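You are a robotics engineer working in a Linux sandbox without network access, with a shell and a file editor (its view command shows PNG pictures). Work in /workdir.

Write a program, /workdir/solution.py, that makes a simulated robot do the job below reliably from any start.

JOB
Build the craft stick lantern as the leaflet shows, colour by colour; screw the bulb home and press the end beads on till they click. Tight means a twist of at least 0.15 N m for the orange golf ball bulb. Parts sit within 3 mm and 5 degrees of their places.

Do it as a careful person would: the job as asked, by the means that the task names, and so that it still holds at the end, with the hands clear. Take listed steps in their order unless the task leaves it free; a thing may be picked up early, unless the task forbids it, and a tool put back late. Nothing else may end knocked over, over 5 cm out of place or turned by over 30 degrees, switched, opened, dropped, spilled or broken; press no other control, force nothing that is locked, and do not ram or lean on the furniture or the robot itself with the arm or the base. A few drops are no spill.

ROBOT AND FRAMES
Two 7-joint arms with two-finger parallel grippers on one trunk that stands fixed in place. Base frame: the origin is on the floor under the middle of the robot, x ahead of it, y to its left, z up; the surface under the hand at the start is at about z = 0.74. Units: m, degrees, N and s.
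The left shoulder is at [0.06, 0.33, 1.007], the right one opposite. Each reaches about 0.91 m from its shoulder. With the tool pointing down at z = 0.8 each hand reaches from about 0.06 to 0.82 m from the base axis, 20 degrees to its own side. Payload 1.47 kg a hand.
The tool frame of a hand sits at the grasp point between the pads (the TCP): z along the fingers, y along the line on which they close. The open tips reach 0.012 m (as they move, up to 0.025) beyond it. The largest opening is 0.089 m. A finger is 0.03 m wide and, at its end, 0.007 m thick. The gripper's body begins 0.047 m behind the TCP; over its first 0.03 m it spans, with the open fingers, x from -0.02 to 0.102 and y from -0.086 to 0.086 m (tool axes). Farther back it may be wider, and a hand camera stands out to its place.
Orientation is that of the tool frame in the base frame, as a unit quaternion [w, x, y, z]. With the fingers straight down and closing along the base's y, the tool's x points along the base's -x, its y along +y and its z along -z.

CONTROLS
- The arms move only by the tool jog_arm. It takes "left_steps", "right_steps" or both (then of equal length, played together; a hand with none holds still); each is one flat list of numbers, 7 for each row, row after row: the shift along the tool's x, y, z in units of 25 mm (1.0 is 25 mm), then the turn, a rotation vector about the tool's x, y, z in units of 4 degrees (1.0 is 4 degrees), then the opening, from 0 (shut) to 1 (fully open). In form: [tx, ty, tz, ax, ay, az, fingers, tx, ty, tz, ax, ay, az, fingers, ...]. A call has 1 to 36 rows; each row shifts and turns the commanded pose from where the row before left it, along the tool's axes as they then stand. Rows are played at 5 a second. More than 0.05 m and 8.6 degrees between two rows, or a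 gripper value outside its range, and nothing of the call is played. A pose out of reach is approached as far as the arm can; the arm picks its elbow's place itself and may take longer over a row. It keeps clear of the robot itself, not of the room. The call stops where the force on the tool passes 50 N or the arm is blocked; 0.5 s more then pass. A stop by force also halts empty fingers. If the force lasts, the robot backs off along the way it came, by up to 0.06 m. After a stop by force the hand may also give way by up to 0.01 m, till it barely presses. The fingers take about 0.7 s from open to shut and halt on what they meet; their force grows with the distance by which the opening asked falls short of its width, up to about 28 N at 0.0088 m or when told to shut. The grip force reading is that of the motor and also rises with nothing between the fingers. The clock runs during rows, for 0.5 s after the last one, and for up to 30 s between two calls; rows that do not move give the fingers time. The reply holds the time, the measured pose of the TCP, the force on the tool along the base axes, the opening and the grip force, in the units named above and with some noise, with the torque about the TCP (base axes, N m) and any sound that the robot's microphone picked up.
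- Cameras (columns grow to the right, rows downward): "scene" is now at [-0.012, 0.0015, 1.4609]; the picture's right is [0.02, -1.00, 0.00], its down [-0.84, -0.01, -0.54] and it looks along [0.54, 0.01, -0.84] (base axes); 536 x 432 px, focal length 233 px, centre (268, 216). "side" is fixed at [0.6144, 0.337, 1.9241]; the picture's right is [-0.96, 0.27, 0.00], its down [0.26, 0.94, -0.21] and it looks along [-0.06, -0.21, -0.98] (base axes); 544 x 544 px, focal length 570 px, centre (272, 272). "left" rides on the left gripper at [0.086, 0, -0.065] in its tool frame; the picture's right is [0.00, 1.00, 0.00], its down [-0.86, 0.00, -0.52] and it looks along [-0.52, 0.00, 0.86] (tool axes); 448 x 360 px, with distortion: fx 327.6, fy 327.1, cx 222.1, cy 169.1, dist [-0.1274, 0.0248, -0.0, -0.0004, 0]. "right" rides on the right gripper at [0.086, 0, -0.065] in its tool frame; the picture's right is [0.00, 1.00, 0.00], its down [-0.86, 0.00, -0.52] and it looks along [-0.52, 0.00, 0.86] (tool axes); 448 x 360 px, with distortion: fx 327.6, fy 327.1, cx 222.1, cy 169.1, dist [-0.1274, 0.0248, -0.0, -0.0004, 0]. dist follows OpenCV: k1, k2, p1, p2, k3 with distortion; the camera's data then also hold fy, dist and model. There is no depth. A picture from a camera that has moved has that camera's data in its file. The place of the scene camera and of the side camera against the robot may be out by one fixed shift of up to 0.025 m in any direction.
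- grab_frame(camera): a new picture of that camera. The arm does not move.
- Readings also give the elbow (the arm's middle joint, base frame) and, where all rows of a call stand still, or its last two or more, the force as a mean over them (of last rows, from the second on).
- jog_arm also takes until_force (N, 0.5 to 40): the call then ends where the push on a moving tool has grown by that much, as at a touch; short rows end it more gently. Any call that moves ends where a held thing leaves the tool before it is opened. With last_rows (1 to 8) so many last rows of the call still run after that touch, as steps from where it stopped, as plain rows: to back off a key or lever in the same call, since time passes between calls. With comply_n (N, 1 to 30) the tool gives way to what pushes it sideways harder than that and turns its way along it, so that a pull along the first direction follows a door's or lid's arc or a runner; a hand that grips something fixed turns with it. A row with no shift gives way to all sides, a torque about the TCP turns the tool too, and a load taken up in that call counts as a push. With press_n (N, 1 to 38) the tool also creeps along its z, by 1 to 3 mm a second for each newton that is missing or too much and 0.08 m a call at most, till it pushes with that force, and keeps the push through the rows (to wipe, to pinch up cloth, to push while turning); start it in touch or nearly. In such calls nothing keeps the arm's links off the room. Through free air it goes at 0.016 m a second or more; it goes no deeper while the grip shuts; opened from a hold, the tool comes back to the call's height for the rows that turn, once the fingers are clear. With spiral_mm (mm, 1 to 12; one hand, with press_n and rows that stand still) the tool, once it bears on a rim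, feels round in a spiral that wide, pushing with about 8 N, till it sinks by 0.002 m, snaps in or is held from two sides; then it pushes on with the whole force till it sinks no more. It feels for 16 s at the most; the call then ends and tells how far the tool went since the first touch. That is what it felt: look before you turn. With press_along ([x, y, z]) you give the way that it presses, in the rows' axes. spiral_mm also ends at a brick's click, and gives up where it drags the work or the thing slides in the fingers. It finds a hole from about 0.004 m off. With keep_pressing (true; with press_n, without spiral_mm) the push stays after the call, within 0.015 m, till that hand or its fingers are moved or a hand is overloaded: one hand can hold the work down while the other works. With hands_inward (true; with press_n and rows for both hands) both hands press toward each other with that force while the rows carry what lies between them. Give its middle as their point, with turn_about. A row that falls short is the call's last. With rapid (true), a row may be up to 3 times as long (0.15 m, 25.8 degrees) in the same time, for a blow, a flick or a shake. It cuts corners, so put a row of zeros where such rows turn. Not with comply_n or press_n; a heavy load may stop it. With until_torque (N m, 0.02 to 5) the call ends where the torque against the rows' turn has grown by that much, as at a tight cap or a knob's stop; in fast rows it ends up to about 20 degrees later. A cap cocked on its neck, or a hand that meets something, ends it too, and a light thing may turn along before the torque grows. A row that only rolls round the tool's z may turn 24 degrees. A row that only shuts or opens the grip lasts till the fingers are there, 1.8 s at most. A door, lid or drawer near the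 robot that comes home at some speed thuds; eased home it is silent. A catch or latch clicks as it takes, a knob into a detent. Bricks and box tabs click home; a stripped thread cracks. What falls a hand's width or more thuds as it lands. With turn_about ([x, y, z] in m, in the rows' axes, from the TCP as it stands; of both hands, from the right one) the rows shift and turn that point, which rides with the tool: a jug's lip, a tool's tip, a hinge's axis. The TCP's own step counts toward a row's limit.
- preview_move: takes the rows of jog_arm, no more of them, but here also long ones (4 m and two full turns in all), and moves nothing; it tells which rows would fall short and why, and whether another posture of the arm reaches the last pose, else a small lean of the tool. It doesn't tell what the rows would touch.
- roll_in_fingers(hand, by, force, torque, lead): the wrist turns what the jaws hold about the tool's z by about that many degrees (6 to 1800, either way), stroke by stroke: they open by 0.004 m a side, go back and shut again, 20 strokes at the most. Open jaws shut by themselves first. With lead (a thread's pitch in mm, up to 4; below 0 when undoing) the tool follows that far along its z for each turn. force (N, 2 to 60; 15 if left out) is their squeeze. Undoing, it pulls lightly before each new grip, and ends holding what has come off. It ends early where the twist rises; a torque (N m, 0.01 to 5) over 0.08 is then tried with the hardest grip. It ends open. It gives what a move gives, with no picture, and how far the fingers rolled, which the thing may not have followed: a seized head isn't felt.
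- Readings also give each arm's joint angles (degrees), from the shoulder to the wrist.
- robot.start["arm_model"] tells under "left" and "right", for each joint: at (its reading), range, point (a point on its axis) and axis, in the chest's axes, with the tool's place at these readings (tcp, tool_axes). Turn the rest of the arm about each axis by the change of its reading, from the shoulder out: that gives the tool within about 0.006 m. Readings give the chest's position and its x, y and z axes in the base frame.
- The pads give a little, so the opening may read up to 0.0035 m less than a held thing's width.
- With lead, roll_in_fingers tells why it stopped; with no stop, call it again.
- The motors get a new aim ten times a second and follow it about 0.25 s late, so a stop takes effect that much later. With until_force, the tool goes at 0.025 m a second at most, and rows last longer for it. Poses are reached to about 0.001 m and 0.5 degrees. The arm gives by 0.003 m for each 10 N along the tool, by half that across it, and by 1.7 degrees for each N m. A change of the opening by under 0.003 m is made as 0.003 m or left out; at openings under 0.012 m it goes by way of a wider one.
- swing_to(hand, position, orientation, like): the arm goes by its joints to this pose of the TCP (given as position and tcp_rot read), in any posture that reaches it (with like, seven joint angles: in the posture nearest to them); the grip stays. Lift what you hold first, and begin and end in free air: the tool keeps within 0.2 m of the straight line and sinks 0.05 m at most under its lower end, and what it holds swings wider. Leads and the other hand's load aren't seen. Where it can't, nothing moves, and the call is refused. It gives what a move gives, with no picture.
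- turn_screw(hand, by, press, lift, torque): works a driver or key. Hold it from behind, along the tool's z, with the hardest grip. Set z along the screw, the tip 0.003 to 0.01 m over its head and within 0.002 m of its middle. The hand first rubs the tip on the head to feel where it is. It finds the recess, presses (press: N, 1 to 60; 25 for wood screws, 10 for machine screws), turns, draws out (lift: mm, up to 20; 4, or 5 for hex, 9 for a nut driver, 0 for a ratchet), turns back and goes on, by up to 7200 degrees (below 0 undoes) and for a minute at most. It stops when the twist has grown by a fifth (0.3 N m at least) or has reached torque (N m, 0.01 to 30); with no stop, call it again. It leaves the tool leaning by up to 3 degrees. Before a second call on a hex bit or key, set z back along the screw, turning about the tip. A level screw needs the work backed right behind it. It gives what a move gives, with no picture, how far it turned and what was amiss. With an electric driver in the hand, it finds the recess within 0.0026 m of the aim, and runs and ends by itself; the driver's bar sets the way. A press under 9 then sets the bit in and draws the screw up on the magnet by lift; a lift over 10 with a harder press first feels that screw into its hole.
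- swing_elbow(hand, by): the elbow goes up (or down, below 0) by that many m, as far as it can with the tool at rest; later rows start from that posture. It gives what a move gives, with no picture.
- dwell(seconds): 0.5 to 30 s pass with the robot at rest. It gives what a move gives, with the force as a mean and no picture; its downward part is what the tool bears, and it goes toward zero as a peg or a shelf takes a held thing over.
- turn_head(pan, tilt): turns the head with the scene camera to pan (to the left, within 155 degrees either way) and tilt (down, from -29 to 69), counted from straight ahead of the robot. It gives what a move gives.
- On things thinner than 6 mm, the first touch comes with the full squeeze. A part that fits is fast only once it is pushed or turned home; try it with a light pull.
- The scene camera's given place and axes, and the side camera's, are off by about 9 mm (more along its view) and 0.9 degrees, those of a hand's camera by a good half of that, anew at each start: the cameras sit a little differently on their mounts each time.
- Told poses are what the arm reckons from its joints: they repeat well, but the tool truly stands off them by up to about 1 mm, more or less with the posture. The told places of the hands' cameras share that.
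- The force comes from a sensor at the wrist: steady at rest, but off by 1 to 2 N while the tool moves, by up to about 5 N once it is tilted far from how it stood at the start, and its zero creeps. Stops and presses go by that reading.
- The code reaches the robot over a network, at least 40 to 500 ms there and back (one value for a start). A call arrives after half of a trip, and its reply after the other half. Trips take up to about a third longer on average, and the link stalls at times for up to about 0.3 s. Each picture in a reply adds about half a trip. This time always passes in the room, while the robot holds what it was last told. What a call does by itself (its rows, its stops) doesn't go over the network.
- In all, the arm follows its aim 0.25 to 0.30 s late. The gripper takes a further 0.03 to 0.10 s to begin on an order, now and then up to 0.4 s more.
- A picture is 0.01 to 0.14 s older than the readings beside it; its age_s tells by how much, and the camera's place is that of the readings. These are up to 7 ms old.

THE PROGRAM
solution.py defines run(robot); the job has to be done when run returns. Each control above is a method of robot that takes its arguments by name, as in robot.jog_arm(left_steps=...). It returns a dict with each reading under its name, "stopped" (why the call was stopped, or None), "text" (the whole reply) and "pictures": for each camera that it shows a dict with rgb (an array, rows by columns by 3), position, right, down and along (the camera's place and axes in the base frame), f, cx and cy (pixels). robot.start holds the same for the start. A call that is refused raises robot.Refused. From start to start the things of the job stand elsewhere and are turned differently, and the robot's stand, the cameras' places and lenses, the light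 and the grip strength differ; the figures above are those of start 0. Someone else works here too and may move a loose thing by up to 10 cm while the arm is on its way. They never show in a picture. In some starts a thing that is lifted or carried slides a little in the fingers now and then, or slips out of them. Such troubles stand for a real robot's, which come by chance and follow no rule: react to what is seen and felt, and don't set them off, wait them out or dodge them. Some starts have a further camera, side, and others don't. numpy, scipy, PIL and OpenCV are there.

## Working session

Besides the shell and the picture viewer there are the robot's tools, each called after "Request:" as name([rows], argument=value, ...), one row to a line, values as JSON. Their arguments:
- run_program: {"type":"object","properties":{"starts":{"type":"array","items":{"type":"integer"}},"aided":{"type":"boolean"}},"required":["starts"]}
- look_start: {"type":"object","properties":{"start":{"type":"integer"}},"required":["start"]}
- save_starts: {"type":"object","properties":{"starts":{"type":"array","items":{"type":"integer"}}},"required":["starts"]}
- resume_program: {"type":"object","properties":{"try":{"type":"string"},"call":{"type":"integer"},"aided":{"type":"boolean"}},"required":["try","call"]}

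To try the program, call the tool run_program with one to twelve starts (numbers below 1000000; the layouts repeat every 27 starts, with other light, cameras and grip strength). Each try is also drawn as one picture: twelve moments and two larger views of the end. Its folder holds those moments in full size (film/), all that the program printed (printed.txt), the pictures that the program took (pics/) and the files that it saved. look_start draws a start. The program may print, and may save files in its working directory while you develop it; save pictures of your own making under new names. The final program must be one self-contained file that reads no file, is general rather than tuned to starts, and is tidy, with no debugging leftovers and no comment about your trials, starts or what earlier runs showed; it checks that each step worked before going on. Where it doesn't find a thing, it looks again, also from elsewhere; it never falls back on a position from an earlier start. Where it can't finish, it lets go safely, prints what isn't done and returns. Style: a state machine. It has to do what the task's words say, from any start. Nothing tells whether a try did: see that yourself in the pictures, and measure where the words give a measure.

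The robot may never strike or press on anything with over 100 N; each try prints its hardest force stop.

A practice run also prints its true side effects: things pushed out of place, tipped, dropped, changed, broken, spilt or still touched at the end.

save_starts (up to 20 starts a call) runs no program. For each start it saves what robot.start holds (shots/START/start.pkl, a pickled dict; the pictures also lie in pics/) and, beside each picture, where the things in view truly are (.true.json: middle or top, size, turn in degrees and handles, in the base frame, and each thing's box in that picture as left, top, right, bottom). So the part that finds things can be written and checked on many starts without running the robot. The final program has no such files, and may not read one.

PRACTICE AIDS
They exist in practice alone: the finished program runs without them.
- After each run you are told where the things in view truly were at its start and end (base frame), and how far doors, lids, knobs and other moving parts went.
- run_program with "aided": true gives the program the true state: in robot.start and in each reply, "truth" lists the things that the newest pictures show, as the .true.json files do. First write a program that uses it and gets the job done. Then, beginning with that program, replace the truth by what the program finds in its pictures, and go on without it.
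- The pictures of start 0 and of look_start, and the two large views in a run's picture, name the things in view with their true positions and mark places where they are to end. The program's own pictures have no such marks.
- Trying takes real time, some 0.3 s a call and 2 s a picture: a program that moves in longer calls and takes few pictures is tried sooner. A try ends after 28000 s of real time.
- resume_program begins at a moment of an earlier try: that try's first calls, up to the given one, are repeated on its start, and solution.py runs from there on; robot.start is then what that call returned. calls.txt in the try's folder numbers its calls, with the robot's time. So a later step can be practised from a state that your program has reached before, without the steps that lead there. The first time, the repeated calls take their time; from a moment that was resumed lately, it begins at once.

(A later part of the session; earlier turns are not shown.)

```bash
cd /workdir; cat src/j_job.py
```

```text
# ---------------------------------------------------------------- the job

LAYERS = ("green", "yellow", "red", "green", "yellow", "red")
BULB_SET_IN, BULB_HOME = 0.0625, 0.056    # the height of its tip over the base's foot
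THREAD_LEAD = 3.6
TIGHT = 0.15
HARDEST_PUSH = 43
SIDEWAYS_GIVE = 0.0003    # m for each newton
CRAMPED = 60           # a route that costs more is not worth a try
TRIES = 24             # for each part


def leaflet_steps():
    """(kind, places in the base's axes), in the leaflet's order."""
    steps = [(BULB, [shift(z=BULB_SET_IN)])]
    for k, colour in enumerate(LAYERS):
        across = turn("z", 0 if k % 2 else 90)
        steps.append((SLATS[colour], [across @ shift(0, y, PLATE_TOP + k * LAYER) for y in (-PITCH, PITCH)]))
    top = PLATE_TOP + len(LAYERS) * LAYER
    return steps + [(FRAME, [shift(z=top)]), (BEAD, [shift(x, y, top + 0.017) for x, y in CORNERS])]


def view_pose(target, distance, yaw, pitch):
    """The pose of a hand whose camera looks at the target from that distance."""
    T = hand_down((0, 0, 0), yaw, pitch)
    return pose(np.array(target) - apply(T @ MOUNT, (0, 0, distance))) @ T


class Job:
    """A state machine: each state is a method that does its work and returns the next state."""

    def __init__(self, robot):
        self.world = World()
        self.crew = Crew(robot, self.world)
        self.steps = leaflet_steps()
        self.shots = []           # the pictures that the present state relies on
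        self.routes = self.part = self.arm = self.choice = None
        self.place = None         # where a part is being mounted, in the base's axes
        self.in_the_way = False   # whether the part is only to be laid aside
        self.tries = 0
        self.failed = []          # grasps that came to nothing

    def run(self):
        state = self.survey
        while state:
            self.crew.whim = 2 * min(self.tries, 5)
            try:
                state = state()
            except Trouble as trouble:
                print(f"{state.__name__}: {trouble}")
                self.tries += 1
                state = None if state == self.stop else self.recover
            if self.tries > TRIES and state:
                state = self.stop

    @property
    def kind(self):
        return self.steps[0][0]

    # ------------------------------------------------------------ getting to know the table

    def survey(self):
        """Finds the base, the leaflet and the parts, and how each hand's camera sits."""
        world, crew = self.world, self.crew
        for arm in sorted(crew.arms, key=lambda arm: arm.side * arm.aim[1, 3]):
            crew.park(arm)
        overview = self.sight_base()
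        x, y = world.base[:2, 3]
        shots = self.survey_side(crew.right)
        overview.remount(crew.right.mount_error)
        for back, apart_by in ((0.5, 0.03), (0.56, 0.04), (0.46, 0.02)):
            pair = [crew.look_from(crew.right, view_pose((0.9, y - 0.28 + side * apart_by, world.table + 0.11), back, 0, 70))
                    for side in (1, -1)]
            world.leaflet = find_leaflet(pair, world.table)
            if world.leaflet:
                break
        centre = np.array([x, y, world.table + 0.1])
        close = [crew.look_at(centre, 0.27)]
        close.append(crew.look_at(centre, 0.27, close))
        rough = world.find_base(close[0])
        fit = rough and Fit(close, base_model(), rough.pose, (0.004, 0.004, 0.01, 0.1, 0.1, 2))
        if not fit or fit.share("post") < 0.5:
            raise Trouble("the base does not show from close by")
        world.base, world.table = fit.pose, fit.pose[2, 3]
        shots += [overview, crew.look_from(crew.right, view_pose((0.79, y + 0.03, world.table), 0.42, 25, 42))]
        for shot in shots + close + self.survey_side(crew.left):
            world.observe(shot)
        world.surveyed = True
        self.orient_lantern()
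        return self.choose

    def sight_base(self):
        for x, y in ((0.53, 0), (0.53, -0.2), (0.53, 0.2), (0.7, 0), (0.4, 0)):
            shot = self.crew.look_from(self.crew.right, view_pose((x, y, self.world.table), 0.47, 25, 28))
            guesses = plate_spots(shot, self.world.table)
            fits = [Fit([shot], base_model(), T, (0.01, 0.01, 0.01, 1, 1, 4), (10, 7, 5, 3, 2)) for T in guesses]
            for fit in fits:
                if fit.support > 0.5 and fit.seen > 150:
                    self.world.base = fit.pose
                    return shot
        raise Trouble("the base is nowhere to be seen")

    def survey_side(self, arm):
        """Pictures of the slats on one side from several directions; they also calibrate that hand's camera."""
        table = self.world.table
        target = self.world.base[:3, 3] + (0.08, 0.3 * arm.side, 0.01)
        views = [(-0.02, 0.46, 0, 31), (0.06, 0.34, 0, 45), (0, 0.3, 90, 0), (0, 0.3, -90, 0),
                 (0, 0.32, 45, 15), (0, 0.32, -45, 15), (-0.05, 0.3, 0, 5)]
        shots = []
        for ahead, distance, yaw, pitch in views:
            tool = view_pose(target + (ahead, 0, 0), distance, yaw, pitch)
            if np.isfinite(arm.kin.solve([tool])[1][0]):
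                shots.append(self.crew.look_from(arm, tool))
                if len(shots) >= 4 and self.calibrate(arm, shots) and self.calibrate(arm, shots):
                    return shots
        raise Trouble(f"too few slats show to calibrate the {arm.name} camera")

    def calibrate(self, arm, shots):
        """Improves what is known of the camera's mount; False if the pictures don't tell enough."""
        error = solve_mount([(shot, fit.pose) for shot, kind in product(shots, SLATS.values())
                             for fit in kind.find(shot, self.world.table) if fit.share("hole") > 0.6])
        if error is None:
            return False
        arm.mount_error = error
        for shot in shots:
            shot.remount(error)
        return True

    def orient_lantern(self):
        """The base looks the same from four sides: take the one from which the frame goes on best."""
        def cost(base):
            routes = Routes(self.world, self.crew.arms, *self.steps[-2], base)
            frames = [part for part in self.world.parts if part.kind is FRAME]
            return routes.pick(frames[0]).cost if frames else 0

        self.world.base = min((self.world.base, self.world.base @ turn("z", 90)), key=cost)

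    # ------------------------------------------------------------ fetching a part

    def plan(self):
        self.routes = self.routes or Routes(self.world, self.crew.arms, *self.steps[0])
        self.routes.terrain = Terrain(self.world)
        return self.routes

    def choose(self):
        """Takes on the handiest part for the present step."""
        if not self.steps:
            return self.stop
        self.in_the_way = False
        parts = [part for part in self.world.parts if part.kind is self.kind]
        if not parts:
            return self.search
        routes = self.plan()
        self.part = min(parts, key=lambda part: routes.pick(part, self.failed).cost) if parts[1:] else parts[0]
        return self.inspect

    def search(self):
        """Looks over the table, from where the part was last known outward, and then again from elsewhere."""
        world = self.world
        spots = [np.array([x, world.base[1, 3] + y, world.table])
                 for x in (0.36, 0.58, 0.8) for y in (-0.5, -0.25, 0, 0.25, 0.45)]
        last = np.append(self.part.middle[:2], world.table) if self.part else world.base[:3, 3]
        spots = [last] + sorted(spots, key=lambda spot: norm(spot - last))
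        seen = [[] for _ in spots]
        for n, (distance, (spot, earlier)) in enumerate(product((0.36, 0.3, 0.3), zip(spots, seen))):
            try:
                earlier.append(self.crew.look_at(spot, distance, earlier))
            except OutOfReach:
                continue
            world.observe(earlier[-1])
            loose = sum(part.kind is self.kind for part in world.parts)
            if loose and (n > 2 or world.accounts_for(self.kind)):
                return self.choose
        print(f"No {self.kind.name} is to be found.")
        return self.stop

    def inspect(self):
        """Close looks from several sides tell just how the part lies."""
        world, part, self.shots = self.world, self.part, []
        while len(self.shots) < (3 if part.kind.round or part.pose[2, 2] < 0.9 else 2):
            try:
                shot = self.crew.look_at(part.middle, 0.19 + 0.4 * part.kind.size, self.shots)
            except OutOfReach:
                world.parts.remove(part)
                self.tries += 3
                raise
            world.observe(shot)
            if part not in world.parts:
                self.tries += 0.5
                return self.choose
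            self.shots.append(shot.without(world.lantern_in_place()))
        fit = part.identify(self.shots, world.table)
        if not part.kind.believes(fit):
            world.parts.remove(part)
            raise Trouble(f"the pictures of the {part.kind.name} do not agree")
        part.pose = fit.pose
        for other in world.next_to(part):
            fit = other.kind.fit(self.shots, other.pose)
            other.pose = fit.pose if other.kind.believes(fit) else other.pose
        return self.clear_away if self.in_the_way else self.pick

    def confirm(self, arm):
        """Makes sure that the part lies where it did; the new picture then adds to its pose."""
        part, kind = self.part, self.part.kind
        shot = self.crew.look(arm).without(self.world.loose_pieces(but=part))
        fit = kind.fit([shot], part.pose)
        moved = apply(fit.pose, kind.anchor) - part.middle
        if max(fit.share(kind.colour, 1), fit.support) < 0.4 or norm(np.cross(moved, unit(part.middle - shot.eye))) > 0.004:
            raise Trouble(f"the {kind.name} is not where it was")
        self.shots.append(shot)
        part.pose = kind.fit(self.shots, part.pose).pose

    def pick(self):
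        """Takes the part so that it can go on its way to its place."""
        choice = self.plan().pick(self.part, self.failed)
        if choice.cost + 15 * len(self.failed) > CRAMPED:
            return self.make_room
        self.take(choice)
        self.crew.look_in_hand(self.arm)
        return self.route

    def make_room(self):
        """The part lies in a tight spot: it, or one next to it, has to go elsewhere."""
        self.tries += 1
        self.in_the_way = True
        if self.any_grasp(self.part).cost + 8 * len(self.failed) < CRAMPED:
            return self.clear_away
        for part in self.world.next_to(self.part):
            if self.any_grasp(part).cost < CRAMPED:
                self.part = part
                return self.inspect
        return self.drag

    def any_grasp(self, part):
        return Routes(self.world, self.crew.arms, part.kind, []).pick(part, self.failed)

    def clear_away(self):
        """Takes the part anyhow, to lay it aside."""
        choice = self.any_grasp(self.part)
        if choice.cost > CRAMPED:
            return self.drag
        self.take(choice)
        self.failed = []
        return self.lay_aside

    def drag(self):
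        """Shut fingers bear on a slat and draw it out from between its neighbours."""
        crew, world = self.crew, self.world
        self.tries += 1
        slats = [part for part in [self.part, *world.next_to(self.part)]
                 if isinstance(part.kind, Slat) and part.pose[2, 2] > 0.95]
        arm, (first, last) = dragging_poses(Terrain(world), crew.arms, slats)
        self.arm = arm
        arm.grip(0)
        crew.travel(arm, lifted(first, 0.03))
        if not arm.move(lifted(first, -0.005), step=0.004, until_force=3):
            arm.move(last @ inv(first) @ arm.aim, step=0.004, press_n=5, press_along=arm.downward)
        crew.rise(arm)
        self.failed = []
        return self.choose

    def take(self, choice):
        crew, part, kind = self.crew, self.part, self.part.kind
        arm, planned, meant = choice.arm, part.middle, choice.tool @ inv(choice.grasp.tool)
        spare = choice.grasp.spare - (apply(meant, kind.anchor) - planned)[2]
        self.arm, arm.grasp = arm, choice.grasp
        crew.travel(arm, lifted(choice.tool, HOVER))
        arm.grip(choice.opening)
        self.confirm(arm)
        tool = pose(part.middle - planned) @ choice.tool
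        self.failed.append(choice.tool)
        arm.go(lifted(tool, HOVER - 0.012))
        if not arm.move(tool, step=0.005, until_force=4):
            if apart(arm.aim, tool)[0] > spare + 0.0005:
                raise Trouble(f"the fingers meet something beside the {kind.name}")
            arm.go(lifted(arm.aim, 0.0015))
        self.confirm(arm)
        crew.close_on(arm, Part(kind, min(kind.twins(part.pose, 3), key=lambda T: apart(T, meant)[1])))
        self.failed.pop()
        self.world.parts.remove(part)
        crew.rise(arm)

    def route(self):
        """Decides what the hand does with the part that it holds."""
        arm, routes = self.arm, self.plan()
        grasp = arm.grasp._replace(tool=inv(arm.held.pose))
        self.choice = routes.onward(arm, grasp, routes.mount(arm, grasp))
        return getattr(self, self.choice.state) if np.isfinite(self.choice.cost) else self.lay_aside

    def set_down(self):
        """Puts the part down in a way from which it can be taken better."""
        crew, arm, choice = self.crew, self.arm, self.choice
        crew.travel(arm, lifted(choice.tool, HOVER - 0.01))
        arm.move(choice.tool, step=0.004, until_force=3)
        self.part = Part(arm.held.kind, choice.goal)
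        self.world.parts.append(self.part)
        crew.let_go(arm, choice.opening)
        crew.rise(arm)
        self.tries += 1
        return self.inspect

    def lay_aside(self):
        """Puts down what a hand holds, however it hangs there."""
        crew, arm, world = self.crew, self.arm, self.world
        terrain, kind = Terrain(world), arm.held.kind
        spots = terrain.benches(min(kind.size / 2 + 0.03, 0.09), world.base[:3, 3], [arm.kin.shoulder] * 2)
        spots = spots or [np.append(self.part.middle[:2], world.table)]
        fingers, hull = hand_points(round(arm.grasp.width, 3))[0], apply(arm.held.pose, kind.hull)
        tools, cost = [], []
        for spot, yaw, pitch in product(spots, range(0, 360, 30), range(-10, 41, 10)):
            T = hand_down((0, 0, 0), yaw, pitch)
            middle, lowest = apply(T, arm.held.middle), apply(T, fingers)[:, 2].min()
            tools.append(pose(spot - (*middle[:2], lowest - 0.002)) @ T)
            cost.append(100 * (middle[2] - apply(T, hull)[:, 2].min()))
        tools, cost, rise = np.array(tools), np.array(cost), 0.03 + kind.size / 2
        cost += crowding(terrain, tools, arm.grasp.width + 0.02)[0]
        cost = strain(terrain, arm, cost, tools, lifted(tools, rise))
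        tool = cheapest([cost], [arm], tools)[1]
        crew.travel(arm, lifted(tool, rise))
        arm.move(tool, step=0.005, until_force=3)
        self.part = arm.held.moved(arm.tool)
        crew.let_go(arm, arm.grasp.width + 0.02)
        crew.rise(arm)
        self.tries += 1
        return self.search

    def hand_over(self):
        """The other hand takes the slat from its top."""
        crew, giver, choice = self.crew, self.arm, self.choice
        taker, kind = choice.arm, giver.held.kind
        in_part = inv(choice.goal) @ choice.tool
        crew.travel(giver, choice.goal @ inv(giver.held.pose))
        crew.look_in_hand(giver)
        slat, shots = giver.tool @ giver.held.pose, []
        taker.grip(choice.opening)
        crew.travel(taker, slat @ in_part @ shift(z=-DRAW_BACK), alone=False)
        for back in (0.06, 0.03):
            taker.go(slat @ in_part @ shift(z=-back), step=0.015)
            shots.append(crew.look(taker))
            fit = Fit(shots, kind.model, slat, kind.slack, (14, 9, 5, 3, 2))
            if fit.share(kind.colour) < 0.45:
                raise Trouble(f"the {taker.name} hand does not see the {kind.name}")
            slat = fit.pose
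        taker.go(slat @ in_part, step=0.004, until_force=4)
        taker.grasp = choice.grasp
        crew.close_on(taker, Part(kind, slat))
        self.arm = taker
        crew.let_go(giver, giver.grasp.width + 0.014)
        giver.go(giver.aim @ shift(z=-DRAW_BACK), step=0.015)
        crew.park(giver)
        crew.look_in_hand(taker)
        return self.route

    # ------------------------------------------------------------ building

    def mount(self):
        """Brings the held part over its place, measures both, and feels it down."""
        crew, world, arm, goal = self.crew, self.world, self.arm, self.choice.goal
        kind = arm.held.kind
        entry = kind.mouth - goal[2, 3]

        def tool(height):
            return lifted(world.base @ goal @ inv(arm.held.pose), height)

        lowest = max(0, (self.choice.tool - tool(0))[2, 3])
        middle = pose(world.base[:3, :3] @ (goal[:3, 3] * (-1, -1, 0))) @ tool(entry + 0.025)
        middle = lifted(middle, max(0, Terrain(world).sunk(apply(middle, crew.cloud(arm)), 0.025) + 0.02))
        shots = []
        for stop in [middle] * bool(np.isfinite(arm.kin.solve([middle])[1][0])) + [None]:
            crew.travel(arm, tool(entry + 0.014) if stop is None else stop)
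            shots.append(crew.look_in_hand(arm))
            fit = world.fit_base(shots)
            if fit is None:
                return self.find_lantern
            world.base = fit.pose
        self.place = goal
        arm.go(tool(entry + 0.005), step=0.005, rest=1)
        self.feel_down(arm, entry - lowest)
        crew.let_go(arm, self.choice.opening)
        crew.rise(arm, max(HOVER, entry - lowest + 0.03))
        return self.check

    def feel_down(self, arm, deepest):
        """Lowers the held part to a depth beyond the mouth of its place; if it catches there, feels round for it."""
        kind = arm.held.kind
        started = min(kind.engage, 0.012)

        def lower(depth, step):
            distance = depth - self.depth()
            return distance < 0.001 or arm.move(lifted(arm.aim, -distance), step=step, until_force=kind.push)

        arm.clicked = False
        lower(started + 0.002, 0.002)
        self.crew.look_in_hand(arm)
        if self.depth() < started - 0.002:
            arm.move(rest=3, press_n=5, spiral_mm=3, press_along=arm.downward)
            self.crew.look_in_hand(arm)
        if self.depth() > started - 0.002:
            lower(deepest, 0.005)
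        if self.depth() < kind.engage - 0.003:
            raise Trouble(f"the {kind.name} did not go on")

    def depth(self, T=None):
        """How far the held part (or one at T in the base's axes) is beyond the mouth of its place, at the least."""
        T = inv(self.world.base) @ self.arm.tool @ self.arm.held.pose if T is None else T
        return self.kind.mouth - apply(T, self.kind.joints)[:, 2].max()

    def find_lantern(self):
        """The lantern is not where it was: looks for it from high up."""
        world, shots = self.world, []
        self.tries += 1
        for _ in range(4):
            shots.append(self.crew.look_at(world.base[:3, 3] + 0.08 * UP, 0.4, shots))
            fit = world.find_base(shots[-1])
            if fit:
                world.base, self.routes = fit.pose, None
                world.observe(shots[-1])
                return self.route if self.arm.held else self.check
        raise Trouble("the lantern is nowhere to be seen")

    def check(self):
        """Looks whether the part sits in its place."""
        world, kind, shots = self.world, self.kind, [self.crew.look(self.arm)]
        for _ in range(3):
            fit = world.fit_base([shot.without(Part(kind, world.base @ self.place).pieces()) for shot in shots])
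            if fit:
                world.base = fit.pose
                seat = world.fit_mounted(shots, kind, self.place)
                if seat is not None and (len(shots) > 1 or seat[2, 3] - self.place[2, 3] < 0.002):
                    break
            shots.append(self.crew.look_at(apply(world.base, self.place[:3, 3]), 0.26, shots))
        else:
            if fit is None:
                return self.find_lantern
            self.part, self.place = Part(kind, world.base @ self.place), None
            raise Trouble(f"the {kind.name} is not in its place")
        self.part = Part(kind, world.base @ seat)
        if kind is BULB:
            return self.screw
        if kind is BEAD:
            return self.press_bead
        return self.done if seat[2, 3] - self.place[2, 3] < 0.0025 and seat[2, 2] > 0.999 else self.push_down

    def push_down(self):
        """A slat or the frame hangs on its posts: shut fingers push on its middle."""
        top = self.kind.hull[:, 2].max()
        terrain = Terrain(self.world)
        arm, tool = press_pose(terrain, self.crew.arms, apply(self.world.base @ self.place, (0, 0, top + 0.001)), 0)
        self.arm = arm
        arm.grip(0)
        self.crew.travel(arm, lifted(tool, self.depth(self.place) + 0.02))
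        arm.move(tool, step=0.004, until_force=10)
        self.crew.rise(arm, self.depth(self.place) + 0.03)
        arm.grip(0.07)
        self.tries += 2
        return self.check

    def screw(self):
        """Turns the bulb in until it is tight, and tries the twist once more."""
        crew, world = self.crew, self.world
        height = (self.part.middle - world.base[:3, 3])[2]
        arm, tool = screwing_pose(Terrain(world), crew.arms, apply(world.base, (0, 0, height)))
        self.arm = arm
        arm.grip(0.062)
        crew.travel(arm, lifted(tool, HOVER))
        fit = world.fit_base([crew.look(arm).without(self.part.pieces())])
        if fit is None:
            return self.find_lantern
        tool, world.base = pose(fit.pose[:3, 3] - world.base[:3, 3]) @ tool, fit.pose
        arm.go(lifted(tool, HOVER - 0.01))
        arm.go(tool, step=0.005, until_force=4)
        for _ in range(3):
            reply = arm.call("roll_in_fingers", hand=arm.name, by=1080, lead=THREAD_LEAD, torque=TIGHT + 0.05)
            arm.aim, arm.opening = arm.tool, arm.gap
            if "rose" in reply["text"]:
                break
        twist = self.try_twist(arm)
        arm.grip(0.062)
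        crew.rise(arm)
        if twist < TIGHT + 0.02:
            raise Trouble(f"the bulb takes a twist of only {twist:.2f} N m")
        self.place = shift(z=BULB_HOME)
        return self.done

    def try_twist(self, arm):
        """The twist that the bulb takes when it is turned on by a few degrees."""
        arm.grip(0)
        arm.move(rest=2)
        before, twist = arm.read("wrist_torque")[2], 0
        for _ in range(6):
            arm.move(arm.aim @ turn("z", 1.5), rest=1)
            twist = abs(arm.read("wrist_torque")[2] - before)
            if twist > TIGHT + 0.04:
                break
        return twist

    def press_bead(self):
        """Presses on the bead with shut fingers, harder and harder until it clicks, and keeps the push straight."""
        crew, world = self.crew, self.world
        if self.arm.clicked:
            return self.done
        centre = apply(world.base @ self.place, (0, 0, 0.0095))
        arm, tool = press_pose(Terrain(world), crew.arms, centre, 0.0095)
        self.arm = arm
        arm.grip(0)
        crew.travel(arm, lifted(tool, 0.025))
        arm.clicked = False
        arm.move(rest=2)
        idle = arm.read("contact_force")
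        arm.move(lifted(tool, -0.004), step=0.003, until_force=3)
        for _ in range(24):
            force = arm.read("contact_force") - idle
            if arm.clicked or force[2] > HARDEST_PUSH:
                break
            arm.nudge((*(SIDEWAYS_GIVE * force[:2]), -0.002))
        arm.go(lifted(tool, 0.03), step=0.012)
        if not arm.clicked:
            self.tries += 3
            raise Trouble("the bead did not click")
        return self.done

    def done(self):
        kind, places = self.steps[0]
        self.world.built.append(Part(kind, self.place))
        places.pop(int(np.argmin([norm(T[:3, 3] - self.place[:3, 3]) for T in places])))
        if not places:
            self.steps.pop(0)
        self.routes = self.place = self.part = None
        self.tries, self.failed = 0, []
        for arm in self.crew.arms:
            arm.barred.clear()
        return self.choose

    # ------------------------------------------------------------ when things go wrong, and the end

    def recover(self):
        """Draws the hands back, finds out what they still hold, and goes on from there."""
        crew, arm = self.crew, self.arm
        if not self.world.surveyed:
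            self.tries += 3
            return self.survey
        out = [hand for hand in crew.arms if not hand.parked]
        for hand in out:
            hand.settle()
        if len(out) == 2:
            idle = crew.other(arm)
            idle.move(idle.aim @ shift(z=-0.05), step=0.015)
            crew.park(idle)
        if arm is None or arm.parked:
            return self.check if self.place is not None else self.choose
        if arm.held and crew.has_lost(arm):
            self.part = arm.held.moved(arm.tool)
            crew.let_go(arm, arm.grasp.width + 0.008)
        if arm.held:
            arm.barred.append(arm.aim)
        depth = Terrain(self.world).sunk(apply(arm.aim, crew.cloud(arm)), 0.012)
        if depth > -0.03:
            arm.move(lifted(arm.aim, min(depth + 0.04, 0.09)), step=0.01)
        if arm.held:
            self.place = None
            try:
                crew.look_in_hand(arm)
            except Trouble:
                return self.lay_aside
            return self.route
        if self.place is not None:
            return self.check
        arm.grip(0.07)
        self.world.observe(crew.look(arm))
        return self.choose if self.world.accounts_for(self.kind) else self.search

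    def stop(self):
        """Empties the hands, takes them out of the way and tells what is left undone."""
        for kind, places in self.steps:
            print(f"Not done: {len(places)} x {kind.name}.")
        if self.arm and self.arm.held:
            self.lay_aside()
        for arm in self.crew.arms:
            self.crew.park(arm)
        if not self.steps:
            print("The lantern is built.")


def run(robot):
    Job(robot).run()
```

```bash
cd /workdir; cat src/a_geom.py src/b_arm.py src/i_crew.py
```

```text
import re
from collections import namedtuple
from copy import copy
from functools import lru_cache
from itertools import product

import cv2
import numpy as np
from scipy import ndimage
from scipy.optimize import least_squares
from scipy.spatial import cKDTree
from scipy.spatial.transform import Rotation

# ---------------------------------------------------------------- poses (4 x 4 matrices, m and degrees)

UP = np.array([0.0, 0.0, 1.0])


def pose(p=(0, 0, 0), R=None):
    T = np.eye(4)
    T[:3, 3] = p
    if R is not None:
        T[:3, :3] = R
    return T


def shift(x=0.0, y=0.0, z=0.0):
    return pose((x, y, z))


def turn(axis, degrees):
    return pose(R=Rotation.from_euler(axis, degrees, degrees=True).as_matrix())


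def twist(v):
    """The pose for a shift v[:3] and a rotation vector v[3:] (radians)."""
    return pose(v[:3], cv2.Rodrigues(np.asarray(v[3:], float))[0])


def inv(T):
    return pose(-T[:3, :3].T @ T[:3, 3], T[:3, :3].T)


def apply(T, points):
    return np.asarray(points) @ T[:3, :3].T + T[:3, 3]


def rotvec(T):
    return Rotation.from_matrix(T[:3, :3]).as_rotvec()


def apart(A, B):
    """Distance and angle between two poses."""
    return norm(A[:3, 3] - B[:3, 3]), np.degrees(norm(rotvec(inv(A) @ B)))


def norm(v):
    return np.linalg.norm(v, axis=-1)


def unit(v):
    return v / np.maximum(norm(v), 1e-12)[..., None]


def heading(v):
    return np.degrees(np.arctan2(v[1], v[0]))


def wrap(degrees, period=360):
    return (degrees + period / 2) % period - period / 2


def frame_from(p, z, x):
    """The pose at p whose z axis is z and whose x axis is as near to x as can be."""
    z = unit(np.asarray(z, float))
    x = unit(x - z * np.dot(x, z))
    return pose(p, np.column_stack([x, np.cross(z, x), z]))


def hand_down(p, yaw, pitch=0.0, roll=0.0):
    """Fingers down with the camera on the side of heading yaw; pitch swings the fingers to that side."""
    return pose(p) @ turn("z", yaw) @ turn("x", 180) @ turn("y", pitch) @ turn("x", roll)


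# ---------------------------------------------------------------- the arms

MAX_GAP = 0.089


class Trouble(Exception):
    """A step did not work; the state machine decides what follows."""


class OutOfReach(Trouble):
    """No pose or path was found; nothing has moved."""


class Kinematics:
    """Finds elbow-up postures of one arm for many tool poses at once."""

    def __init__(self, model, chest):
        self.at = np.radians(model["at"])
        self.range = np.array(model["range"], float)
        self.points = apply(chest, model["point"])
        self.axes = unit(np.array(model["axis"]) @ chest[:3, :3].T)
        self.tool = chest @ pose(model["tcp"], np.array(model["tool_axes"]).T)
        self.crosses = [np.cross(np.eye(3), axis) for axis in self.axes]
        self.shoulder = self.points[0]

    def forward(self, q):
        """Tool poses, and the joints' points and axes, for postures q (n x 7, radians)."""
        R, t = np.tile(np.eye(3), (len(q), 1, 1)), np.zeros((len(q), 3))
        points, axes = [], []
        for j, K in enumerate(self.crosses):
            points.append(R @ self.points[j] + t)
            axes.append(R @ self.axes[j])
            a = (q[:, j] - self.at[j])[:, None, None]
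            R = R @ (np.eye(3) + np.sin(a) * K + (1 - np.cos(a)) * (K @ K))
            t = points[-1] - R @ self.points[j]
        T = np.tile(np.eye(4), (len(q), 1, 1))
        T[:, :3, :3], T[:, :3, 3] = R, t
        return T @ self.tool, np.stack(points, 1), np.stack(axes, 1)

    def forearm(self, q):
        """Points along the middle of the forearm and the wrist, for postures in degrees."""
        tool, points, _ = self.forward(np.radians(q))
        joints = [points[:, 3], points[:, 5], tool[:, :3, 3] - 0.25 * tool[:, :3, 2]]
        return np.concatenate([np.linspace(a, b, 8, axis=1) for a, b in zip(joints, joints[1:])], 1)

    def solve(self, poses):
        """Postures (degrees) for the poses, and how awkward each is (infinite if out of reach)."""
        T = np.array(poses).reshape(-1, 4, 4)
        wrist = T[:, :3, 3] - 0.25 * T[:, :3, 2] - self.shoulder
        q, cost = np.zeros((len(T), 7)), np.full(len(T), np.inf)
        near = (norm(wrist) > 0.15) & (norm(wrist) < 0.75)
        if near.any():
            q[near], cost[near] = self.converge(T[near], wrist[near])
        return q, cost

    def converge(self, T, wrist):
        q = np.tile(np.radians([0, 15, 0, 100, 0, 55, 0]), (len(T), 1))
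        q[:, 0] = np.arctan2(wrist[:, 1], wrist[:, 0]) * np.sign(self.axes[0, 2])
        tool, _, axes = self.forward(q)
        q[:, 6] = np.arctan2(np.sum(np.cross(tool[:, :3, 0], T[:, :3, 0]) * axes[:, 6], 1),
                             np.sum(tool[:, :3, 0] * T[:, :3, 0], 1))
        straight = np.array([0, 0, 1.0, 0, 0.35, 0, 0])
        for i in range(20):
            tool, points, axes = self.forward(q)
            p = tool[:, :3, 3]
            spin = np.cross(tool[:, :3, :3], T[:, :3, :3], axis=1).sum(2) / 2
            error = np.hstack([T[:, :3, 3] - p, 0.3 * spin])
            J = np.concatenate([np.cross(axes, p[:, None] - points), 0.3 * axes], 2)
            pull = straight * (2e-3 if i < 10 else 2e-5)
            H = J @ J.transpose(0, 2, 1) + np.diag(pull + (2e-3 if i < 10 else 1e-4))
            step = np.linalg.solve(H, J @ error[..., None] - (pull * q)[..., None])[..., 0]
            q += step / np.maximum(1, np.abs(step).max(1, keepdims=True) / 0.4)
            q[:, 3] = np.clip(q[:, 3], np.radians(20), np.radians(170))
        q = np.degrees(q)
        q[:, 6] = wrap(q[:, 6])
        margin = np.minimum(q - self.range[:, 0], self.range[:, 1] - q).min(1)
        ok = (np.abs(tool - T).max((1, 2)) < 0.003) & (margin > 12)
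        ok &= (q[:, 3] > 32) & (q[:, 3] < 152) & (np.abs(q[:, 4]) < 130)
        cost = (np.maximum(0, 55 - q[:, 3]) / 15) ** 2 + (np.maximum(0, q[:, 3] - 138) / 10) ** 2
        cost += (np.maximum(0, np.abs(q[:, 6]) - 110) / 40) ** 2 + (q[:, 2] / 40) ** 2 + (q[:, 4] / 90) ** 2
        cost += (np.maximum(0, 18 - np.abs(q[:, 5])) / 18) ** 2
        return q, np.where(ok, cost, np.inf)


class Arm:
    """One arm: keeps its commanded pose and turns poses into rows."""

    def __init__(self, robot, name):
        start = robot.start
        self.robot, self.name = robot, name
        self.side = 1 if name == "left" else -1
        chest = pose(start["chest position"], np.array(start["chest axes"]).T)
        self.kin = Kinematics(start["arm_model"][name], chest)
        self.reply = start
        self.aim = self.tool
        self.opening = MAX_GAP
        self.mount_error = np.eye(4)
        self.parked = False
        self.held = self.grasp = None     # the part in the fingers, in the tool's axes, and how it was taken
        self.clicked = False
        self.barred = []                  # poses that the arm did not get to

    def read(self, what):
        return np.array(self.reply[f"{self.name}_{what}"], float)

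    @property
    def tool(self):
        w, x, y, z = self.read("tcp_rot")
        return pose(self.read("position"), Rotation.from_quat([x, y, z, w]).as_matrix())

    @property
    def joints(self):
        return self.read("joint angles")

    @property
    def gap(self):
        return float(self.read("finger_gap"))

    @property
    def downward(self):
        """Straight down, in the tool's axes."""
        return (-self.aim[2, :3]).tolist()

    def call(self, control, **arguments):
        try:
            self.reply = getattr(self.robot, control)(**arguments)
        except self.robot.Refused as refusal:
            raise Trouble(f"{control} was refused: {refusal}")
        self.clicked |= bool(re.search(r"heard:.*(snap|click)", self.reply["text"]))
        return self.reply

    def rows_to(self, A, B, step, angle):
        distance, degrees = apart(A, B)
        n = max(1, int(np.ceil(max(distance / step, degrees / angle) - 1e-6)))
        spin = rotvec(inv(A) @ B) / n
        along = A[:3, :3].T @ (B[:3, 3] - A[:3, 3]) / n
        rows = []
        for _ in range(n):
            rows.append([*(along / 0.025), *(np.degrees(spin) / 4), self.opening / MAX_GAP])
            along = cv2.Rodrigues(spin)[0].T @ along
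        return rows

    def move(self, *poses, step=0.03, angle=8.0, opening=None, rest=0, **options):
        """Go straight through the poses; False if the arm was stopped or fell short."""
        if opening is not None:
            self.opening = float(np.clip(opening, 0, MAX_GAP))
        rows, path = [], [self.aim]
        for T in poses:
            rows += self.rows_to(path[-1], T, step, angle)
            path.append(T)
        rows += [[0] * 6 + [self.opening / MAX_GAP]] * rest
        for i in range(0, len(rows), 36):
            steps = [float(v) for row in rows[i:i + 36] for v in row]
            if self.call("jog_arm", **{self.name + "_steps": steps}, **options)["stopped"]:
                break
        distance, degrees = apart(self.tool, path[-1])
        arrived = not self.reply["stopped"] and distance < 0.006 and degrees < 2.5
        self.aim = path[-1] if arrived and "press_n" not in options else self.halted_at(path)
        return arrived

    def can_follow(self, poses):
        steps = [float(v) for A, B in zip([self.aim, *poses], poses) for v in self.rows_to(A, B, 1, 180)[0]]
        return "fall short" not in self.robot.preview_move(**{self.name + "_steps": steps})["text"]

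    def halted_at(self, path):
        """The commanded pose after a halt: on the path, as far along it as the tool got."""
        tool = self.tool
        for A, B in list(zip(path, path[1:]))[-1:]:
            line = B[:3, 3] - A[:3, 3]
            if norm(line) > 0.002 and apart(A, B)[1] < 0.1:
                T = pose(A[:3, 3] + unit(line) * np.dot(unit(line), tool[:3, 3] - A[:3, 3]), A[:3, :3])
                if apart(T, tool)[0] < 0.002:
                    return T
        return tool

    def go(self, *poses, **options):
        """A move that has to arrive; a second try makes up for an aim that a push had shifted."""
        T = poses[-1]
        if np.all(np.less(apart(self.aim, T), (1e-5, 1e-3))) or self.move(*poses, **options):
            return
        if self.reply["stopped"] or apart(self.aim, T)[0] > 0.05 or not self.move(T, **options):
            self.barred.append(T)
            raise Trouble(f"the {self.name} hand did not get through: {self.reply['stopped'] or 'out of reach'}")

    def nudge(self, by):
        """Shifts the commanded pose a little, however far the tool itself follows."""
        goal = pose(by) @ self.aim
        self.move(goal, rest=2)
        self.aim = self.tool if self.reply["stopped"] else goal

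    def settle(self):
        self.move(rest=1)
        if np.any(np.greater(apart(self.aim, self.tool), (0.0015, 0.9))) and norm(self.read("contact_force")) < 6:
            self.aim = self.tool

    def grip(self, opening):
        if abs(opening - self.opening) > 1e-4:
            self.move(opening=opening, rest=1)

    def swing(self, goal, posture):
        """Goes by the joints, in legs so short that the arm keeps its sort of posture."""
        legs = int(np.abs(posture - self.joints).max() / 100) + 1
        postures = np.linspace(self.joints, posture, 1 + 8 * legs)
        tools = [*self.kin.forward(np.radians(postures[:-1]))[0], goal]
        for k in range(8, len(tools), 8):
            x, y, z, w = Rotation.from_matrix(tools[k][:3, :3]).as_quat().tolist()
            try:
                self.call("swing_to", hand=self.name, position=tools[k][:3, 3].tolist(), orientation=[w, x, y, z],
                          like=postures[k].tolist())
            except Trouble:
                if self.can_follow(tools[k - 7:k + 1]):
                    self.move(*tools[k - 7:k + 1])
            self.aim = tools[k]
            if self.reply["stopped"] or apart(self.tool, self.aim)[0] > 0.01:
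                self.aim = self.tool
                self.barred.append(goal)
                raise Trouble(f"the {self.name} arm did not get through: {self.reply['stopped'] or 'out of reach'}")


# ---------------------------------------------------------------- moving about and looking

class Crew:
    """Both arms at work in the world: one is out while the other waits high up on its own side."""

    def __init__(self, robot, world):
        self.robot, self.world = robot, world
        self.left, self.right = self.arms = [Arm(robot, name) for name in ("left", "right")]
        self.whim = 0             # how much chance has a say in the choice of a view, so that a new try differs

    def other(self, arm):
        return self.left if arm is self.right else self.right

    @staticmethod
    def cloud(arm):
        """Points on the hand and on what it holds."""
        gap = arm.grasp.width if arm.held else arm.opening
        return np.vstack([*hand_points(round(gap, 3))] + ([apply(arm.held.pose, arm.held.kind.hull)] if arm.held else []))

    def travel(self, arm, goal, alone=True):
        """Takes the hand to the goal, clear of everything known."""
        if alone:
            self.park(self.other(arm))
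        terrain, cloud = Terrain(self.world), self.cloud(arm)
        distance, degrees = apart(arm.aim, goal)
        line = [pose(p, T[:3, :3]) for p in np.linspace(arm.aim[:3, 3], goal[:3, 3], 12) for T in (arm.aim, goal)]
        arm.parked = False
        if distance > 0.12 or degrees > 8 or terrain.sunk(spread(line, cloud), 0.004).max() > -0.002:
            if arm.held and (way := low_path(terrain, arm, goal, cloud)):
                return arm.go(*way, goal, step=0.016)
            first, second, posture = path(terrain, arm, goal, cloud)
            arm.go(first)
            arm.swing(second, posture)
        arm.go(goal, step=0.02)

    def park(self, arm):
        if not arm.parked:
            self.travel(arm, parking(arm.side), alone=False)
            arm.parked = True

    def rise(self, arm, height=HOVER):
        """Straight up, as far as the arm reaches."""
        goals = [lifted(arm.aim, part * height) for part in (1, 0.7, 0.4)]
        reachable = [T for T, cost in zip(goals, arm.kin.solve(goals)[1]) if np.isfinite(cost)]
        arm.go((reachable or goals)[0], step=0.012)

    def look(self, arm):
        arm.settle()
        picture = self.robot.grab_frame(camera=arm.name)["pictures"][arm.name]
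        return Shot(picture, arm.tool[:3, 3], arm.gap, arm.mount_error)

    def look_from(self, arm, tool):
        self.travel(arm, tool)
        return self.look(arm)

    def look_at(self, target, distance, earlier=()):
        """A picture of the target by whichever empty hand has the better view."""
        arms = [arm for arm in self.arms if not arm.held]
        arm, tool = viewpoint(Terrain(self.world), arms, target, distance, earlier, self.whim)
        arm.grip(max(arm.opening, 0.07))
        return self.look_from(arm, tool)

    @staticmethod
    def close_on(arm, part):
        """Shuts the fingers on the part; they open again if they don't stop at its width."""
        opening = arm.opening
        arm.grip(0)
        if not -0.0045 < arm.gap - arm.grasp.width < 0.003:
            arm.grip(opening)
            raise Trouble(f"the fingers did not close on the {part.kind.name} as they should")
        arm.held = part.moved(inv(arm.tool))

    @staticmethod
    def has_lost(arm):
        return arm.gap < arm.grasp.width / 2 - 0.002

    def look_in_hand(self, arm):
        """Measures how the held part sits in the fingers; gives the picture of all else."""
        shot, kind = self.look(arm), arm.held.kind
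        if self.has_lost(arm):
            raise Trouble(f"the {kind.name} is not in the fingers")
        pads = shift(z=tip_reach(arm.grasp.width) - 0.008)

        def after(slide):
            return Fit([shot], kind.model, shot.tool @ pads @ slide @ inv(pads) @ arm.held.pose, kind.slack_in_hand)

        fit = after(np.eye(4))
        if fit.support < 0.8:
            slides = [shift(x, 0, z) @ turn("y", angle) for x in (0, -0.007, 0.007) for z in (0, 0.005)
                      for angle in (0, -7, 7, -15, 15, -25, 25, -40, 40, -60, 60)]
            slides += [turn("x", angle) for angle in (-30, -20, -10, 10, 20, 30) if not kind.round]
            better = max(map(after, slides), key=lambda other: other.score)
            fit = better if better.score > 1.15 * fit.score else fit
        if fit.share(kind.colour) < 0.36:
            raise Trouble(f"the {kind.name} does not show in the fingers")
        arm.held.pose = inv(shot.tool) @ fit.pose
        return shot.without(arm.held.moved(shot.tool).pieces())

    def let_go(self, arm, opening):
        arm.grip(opening)
        arm.held = None
```

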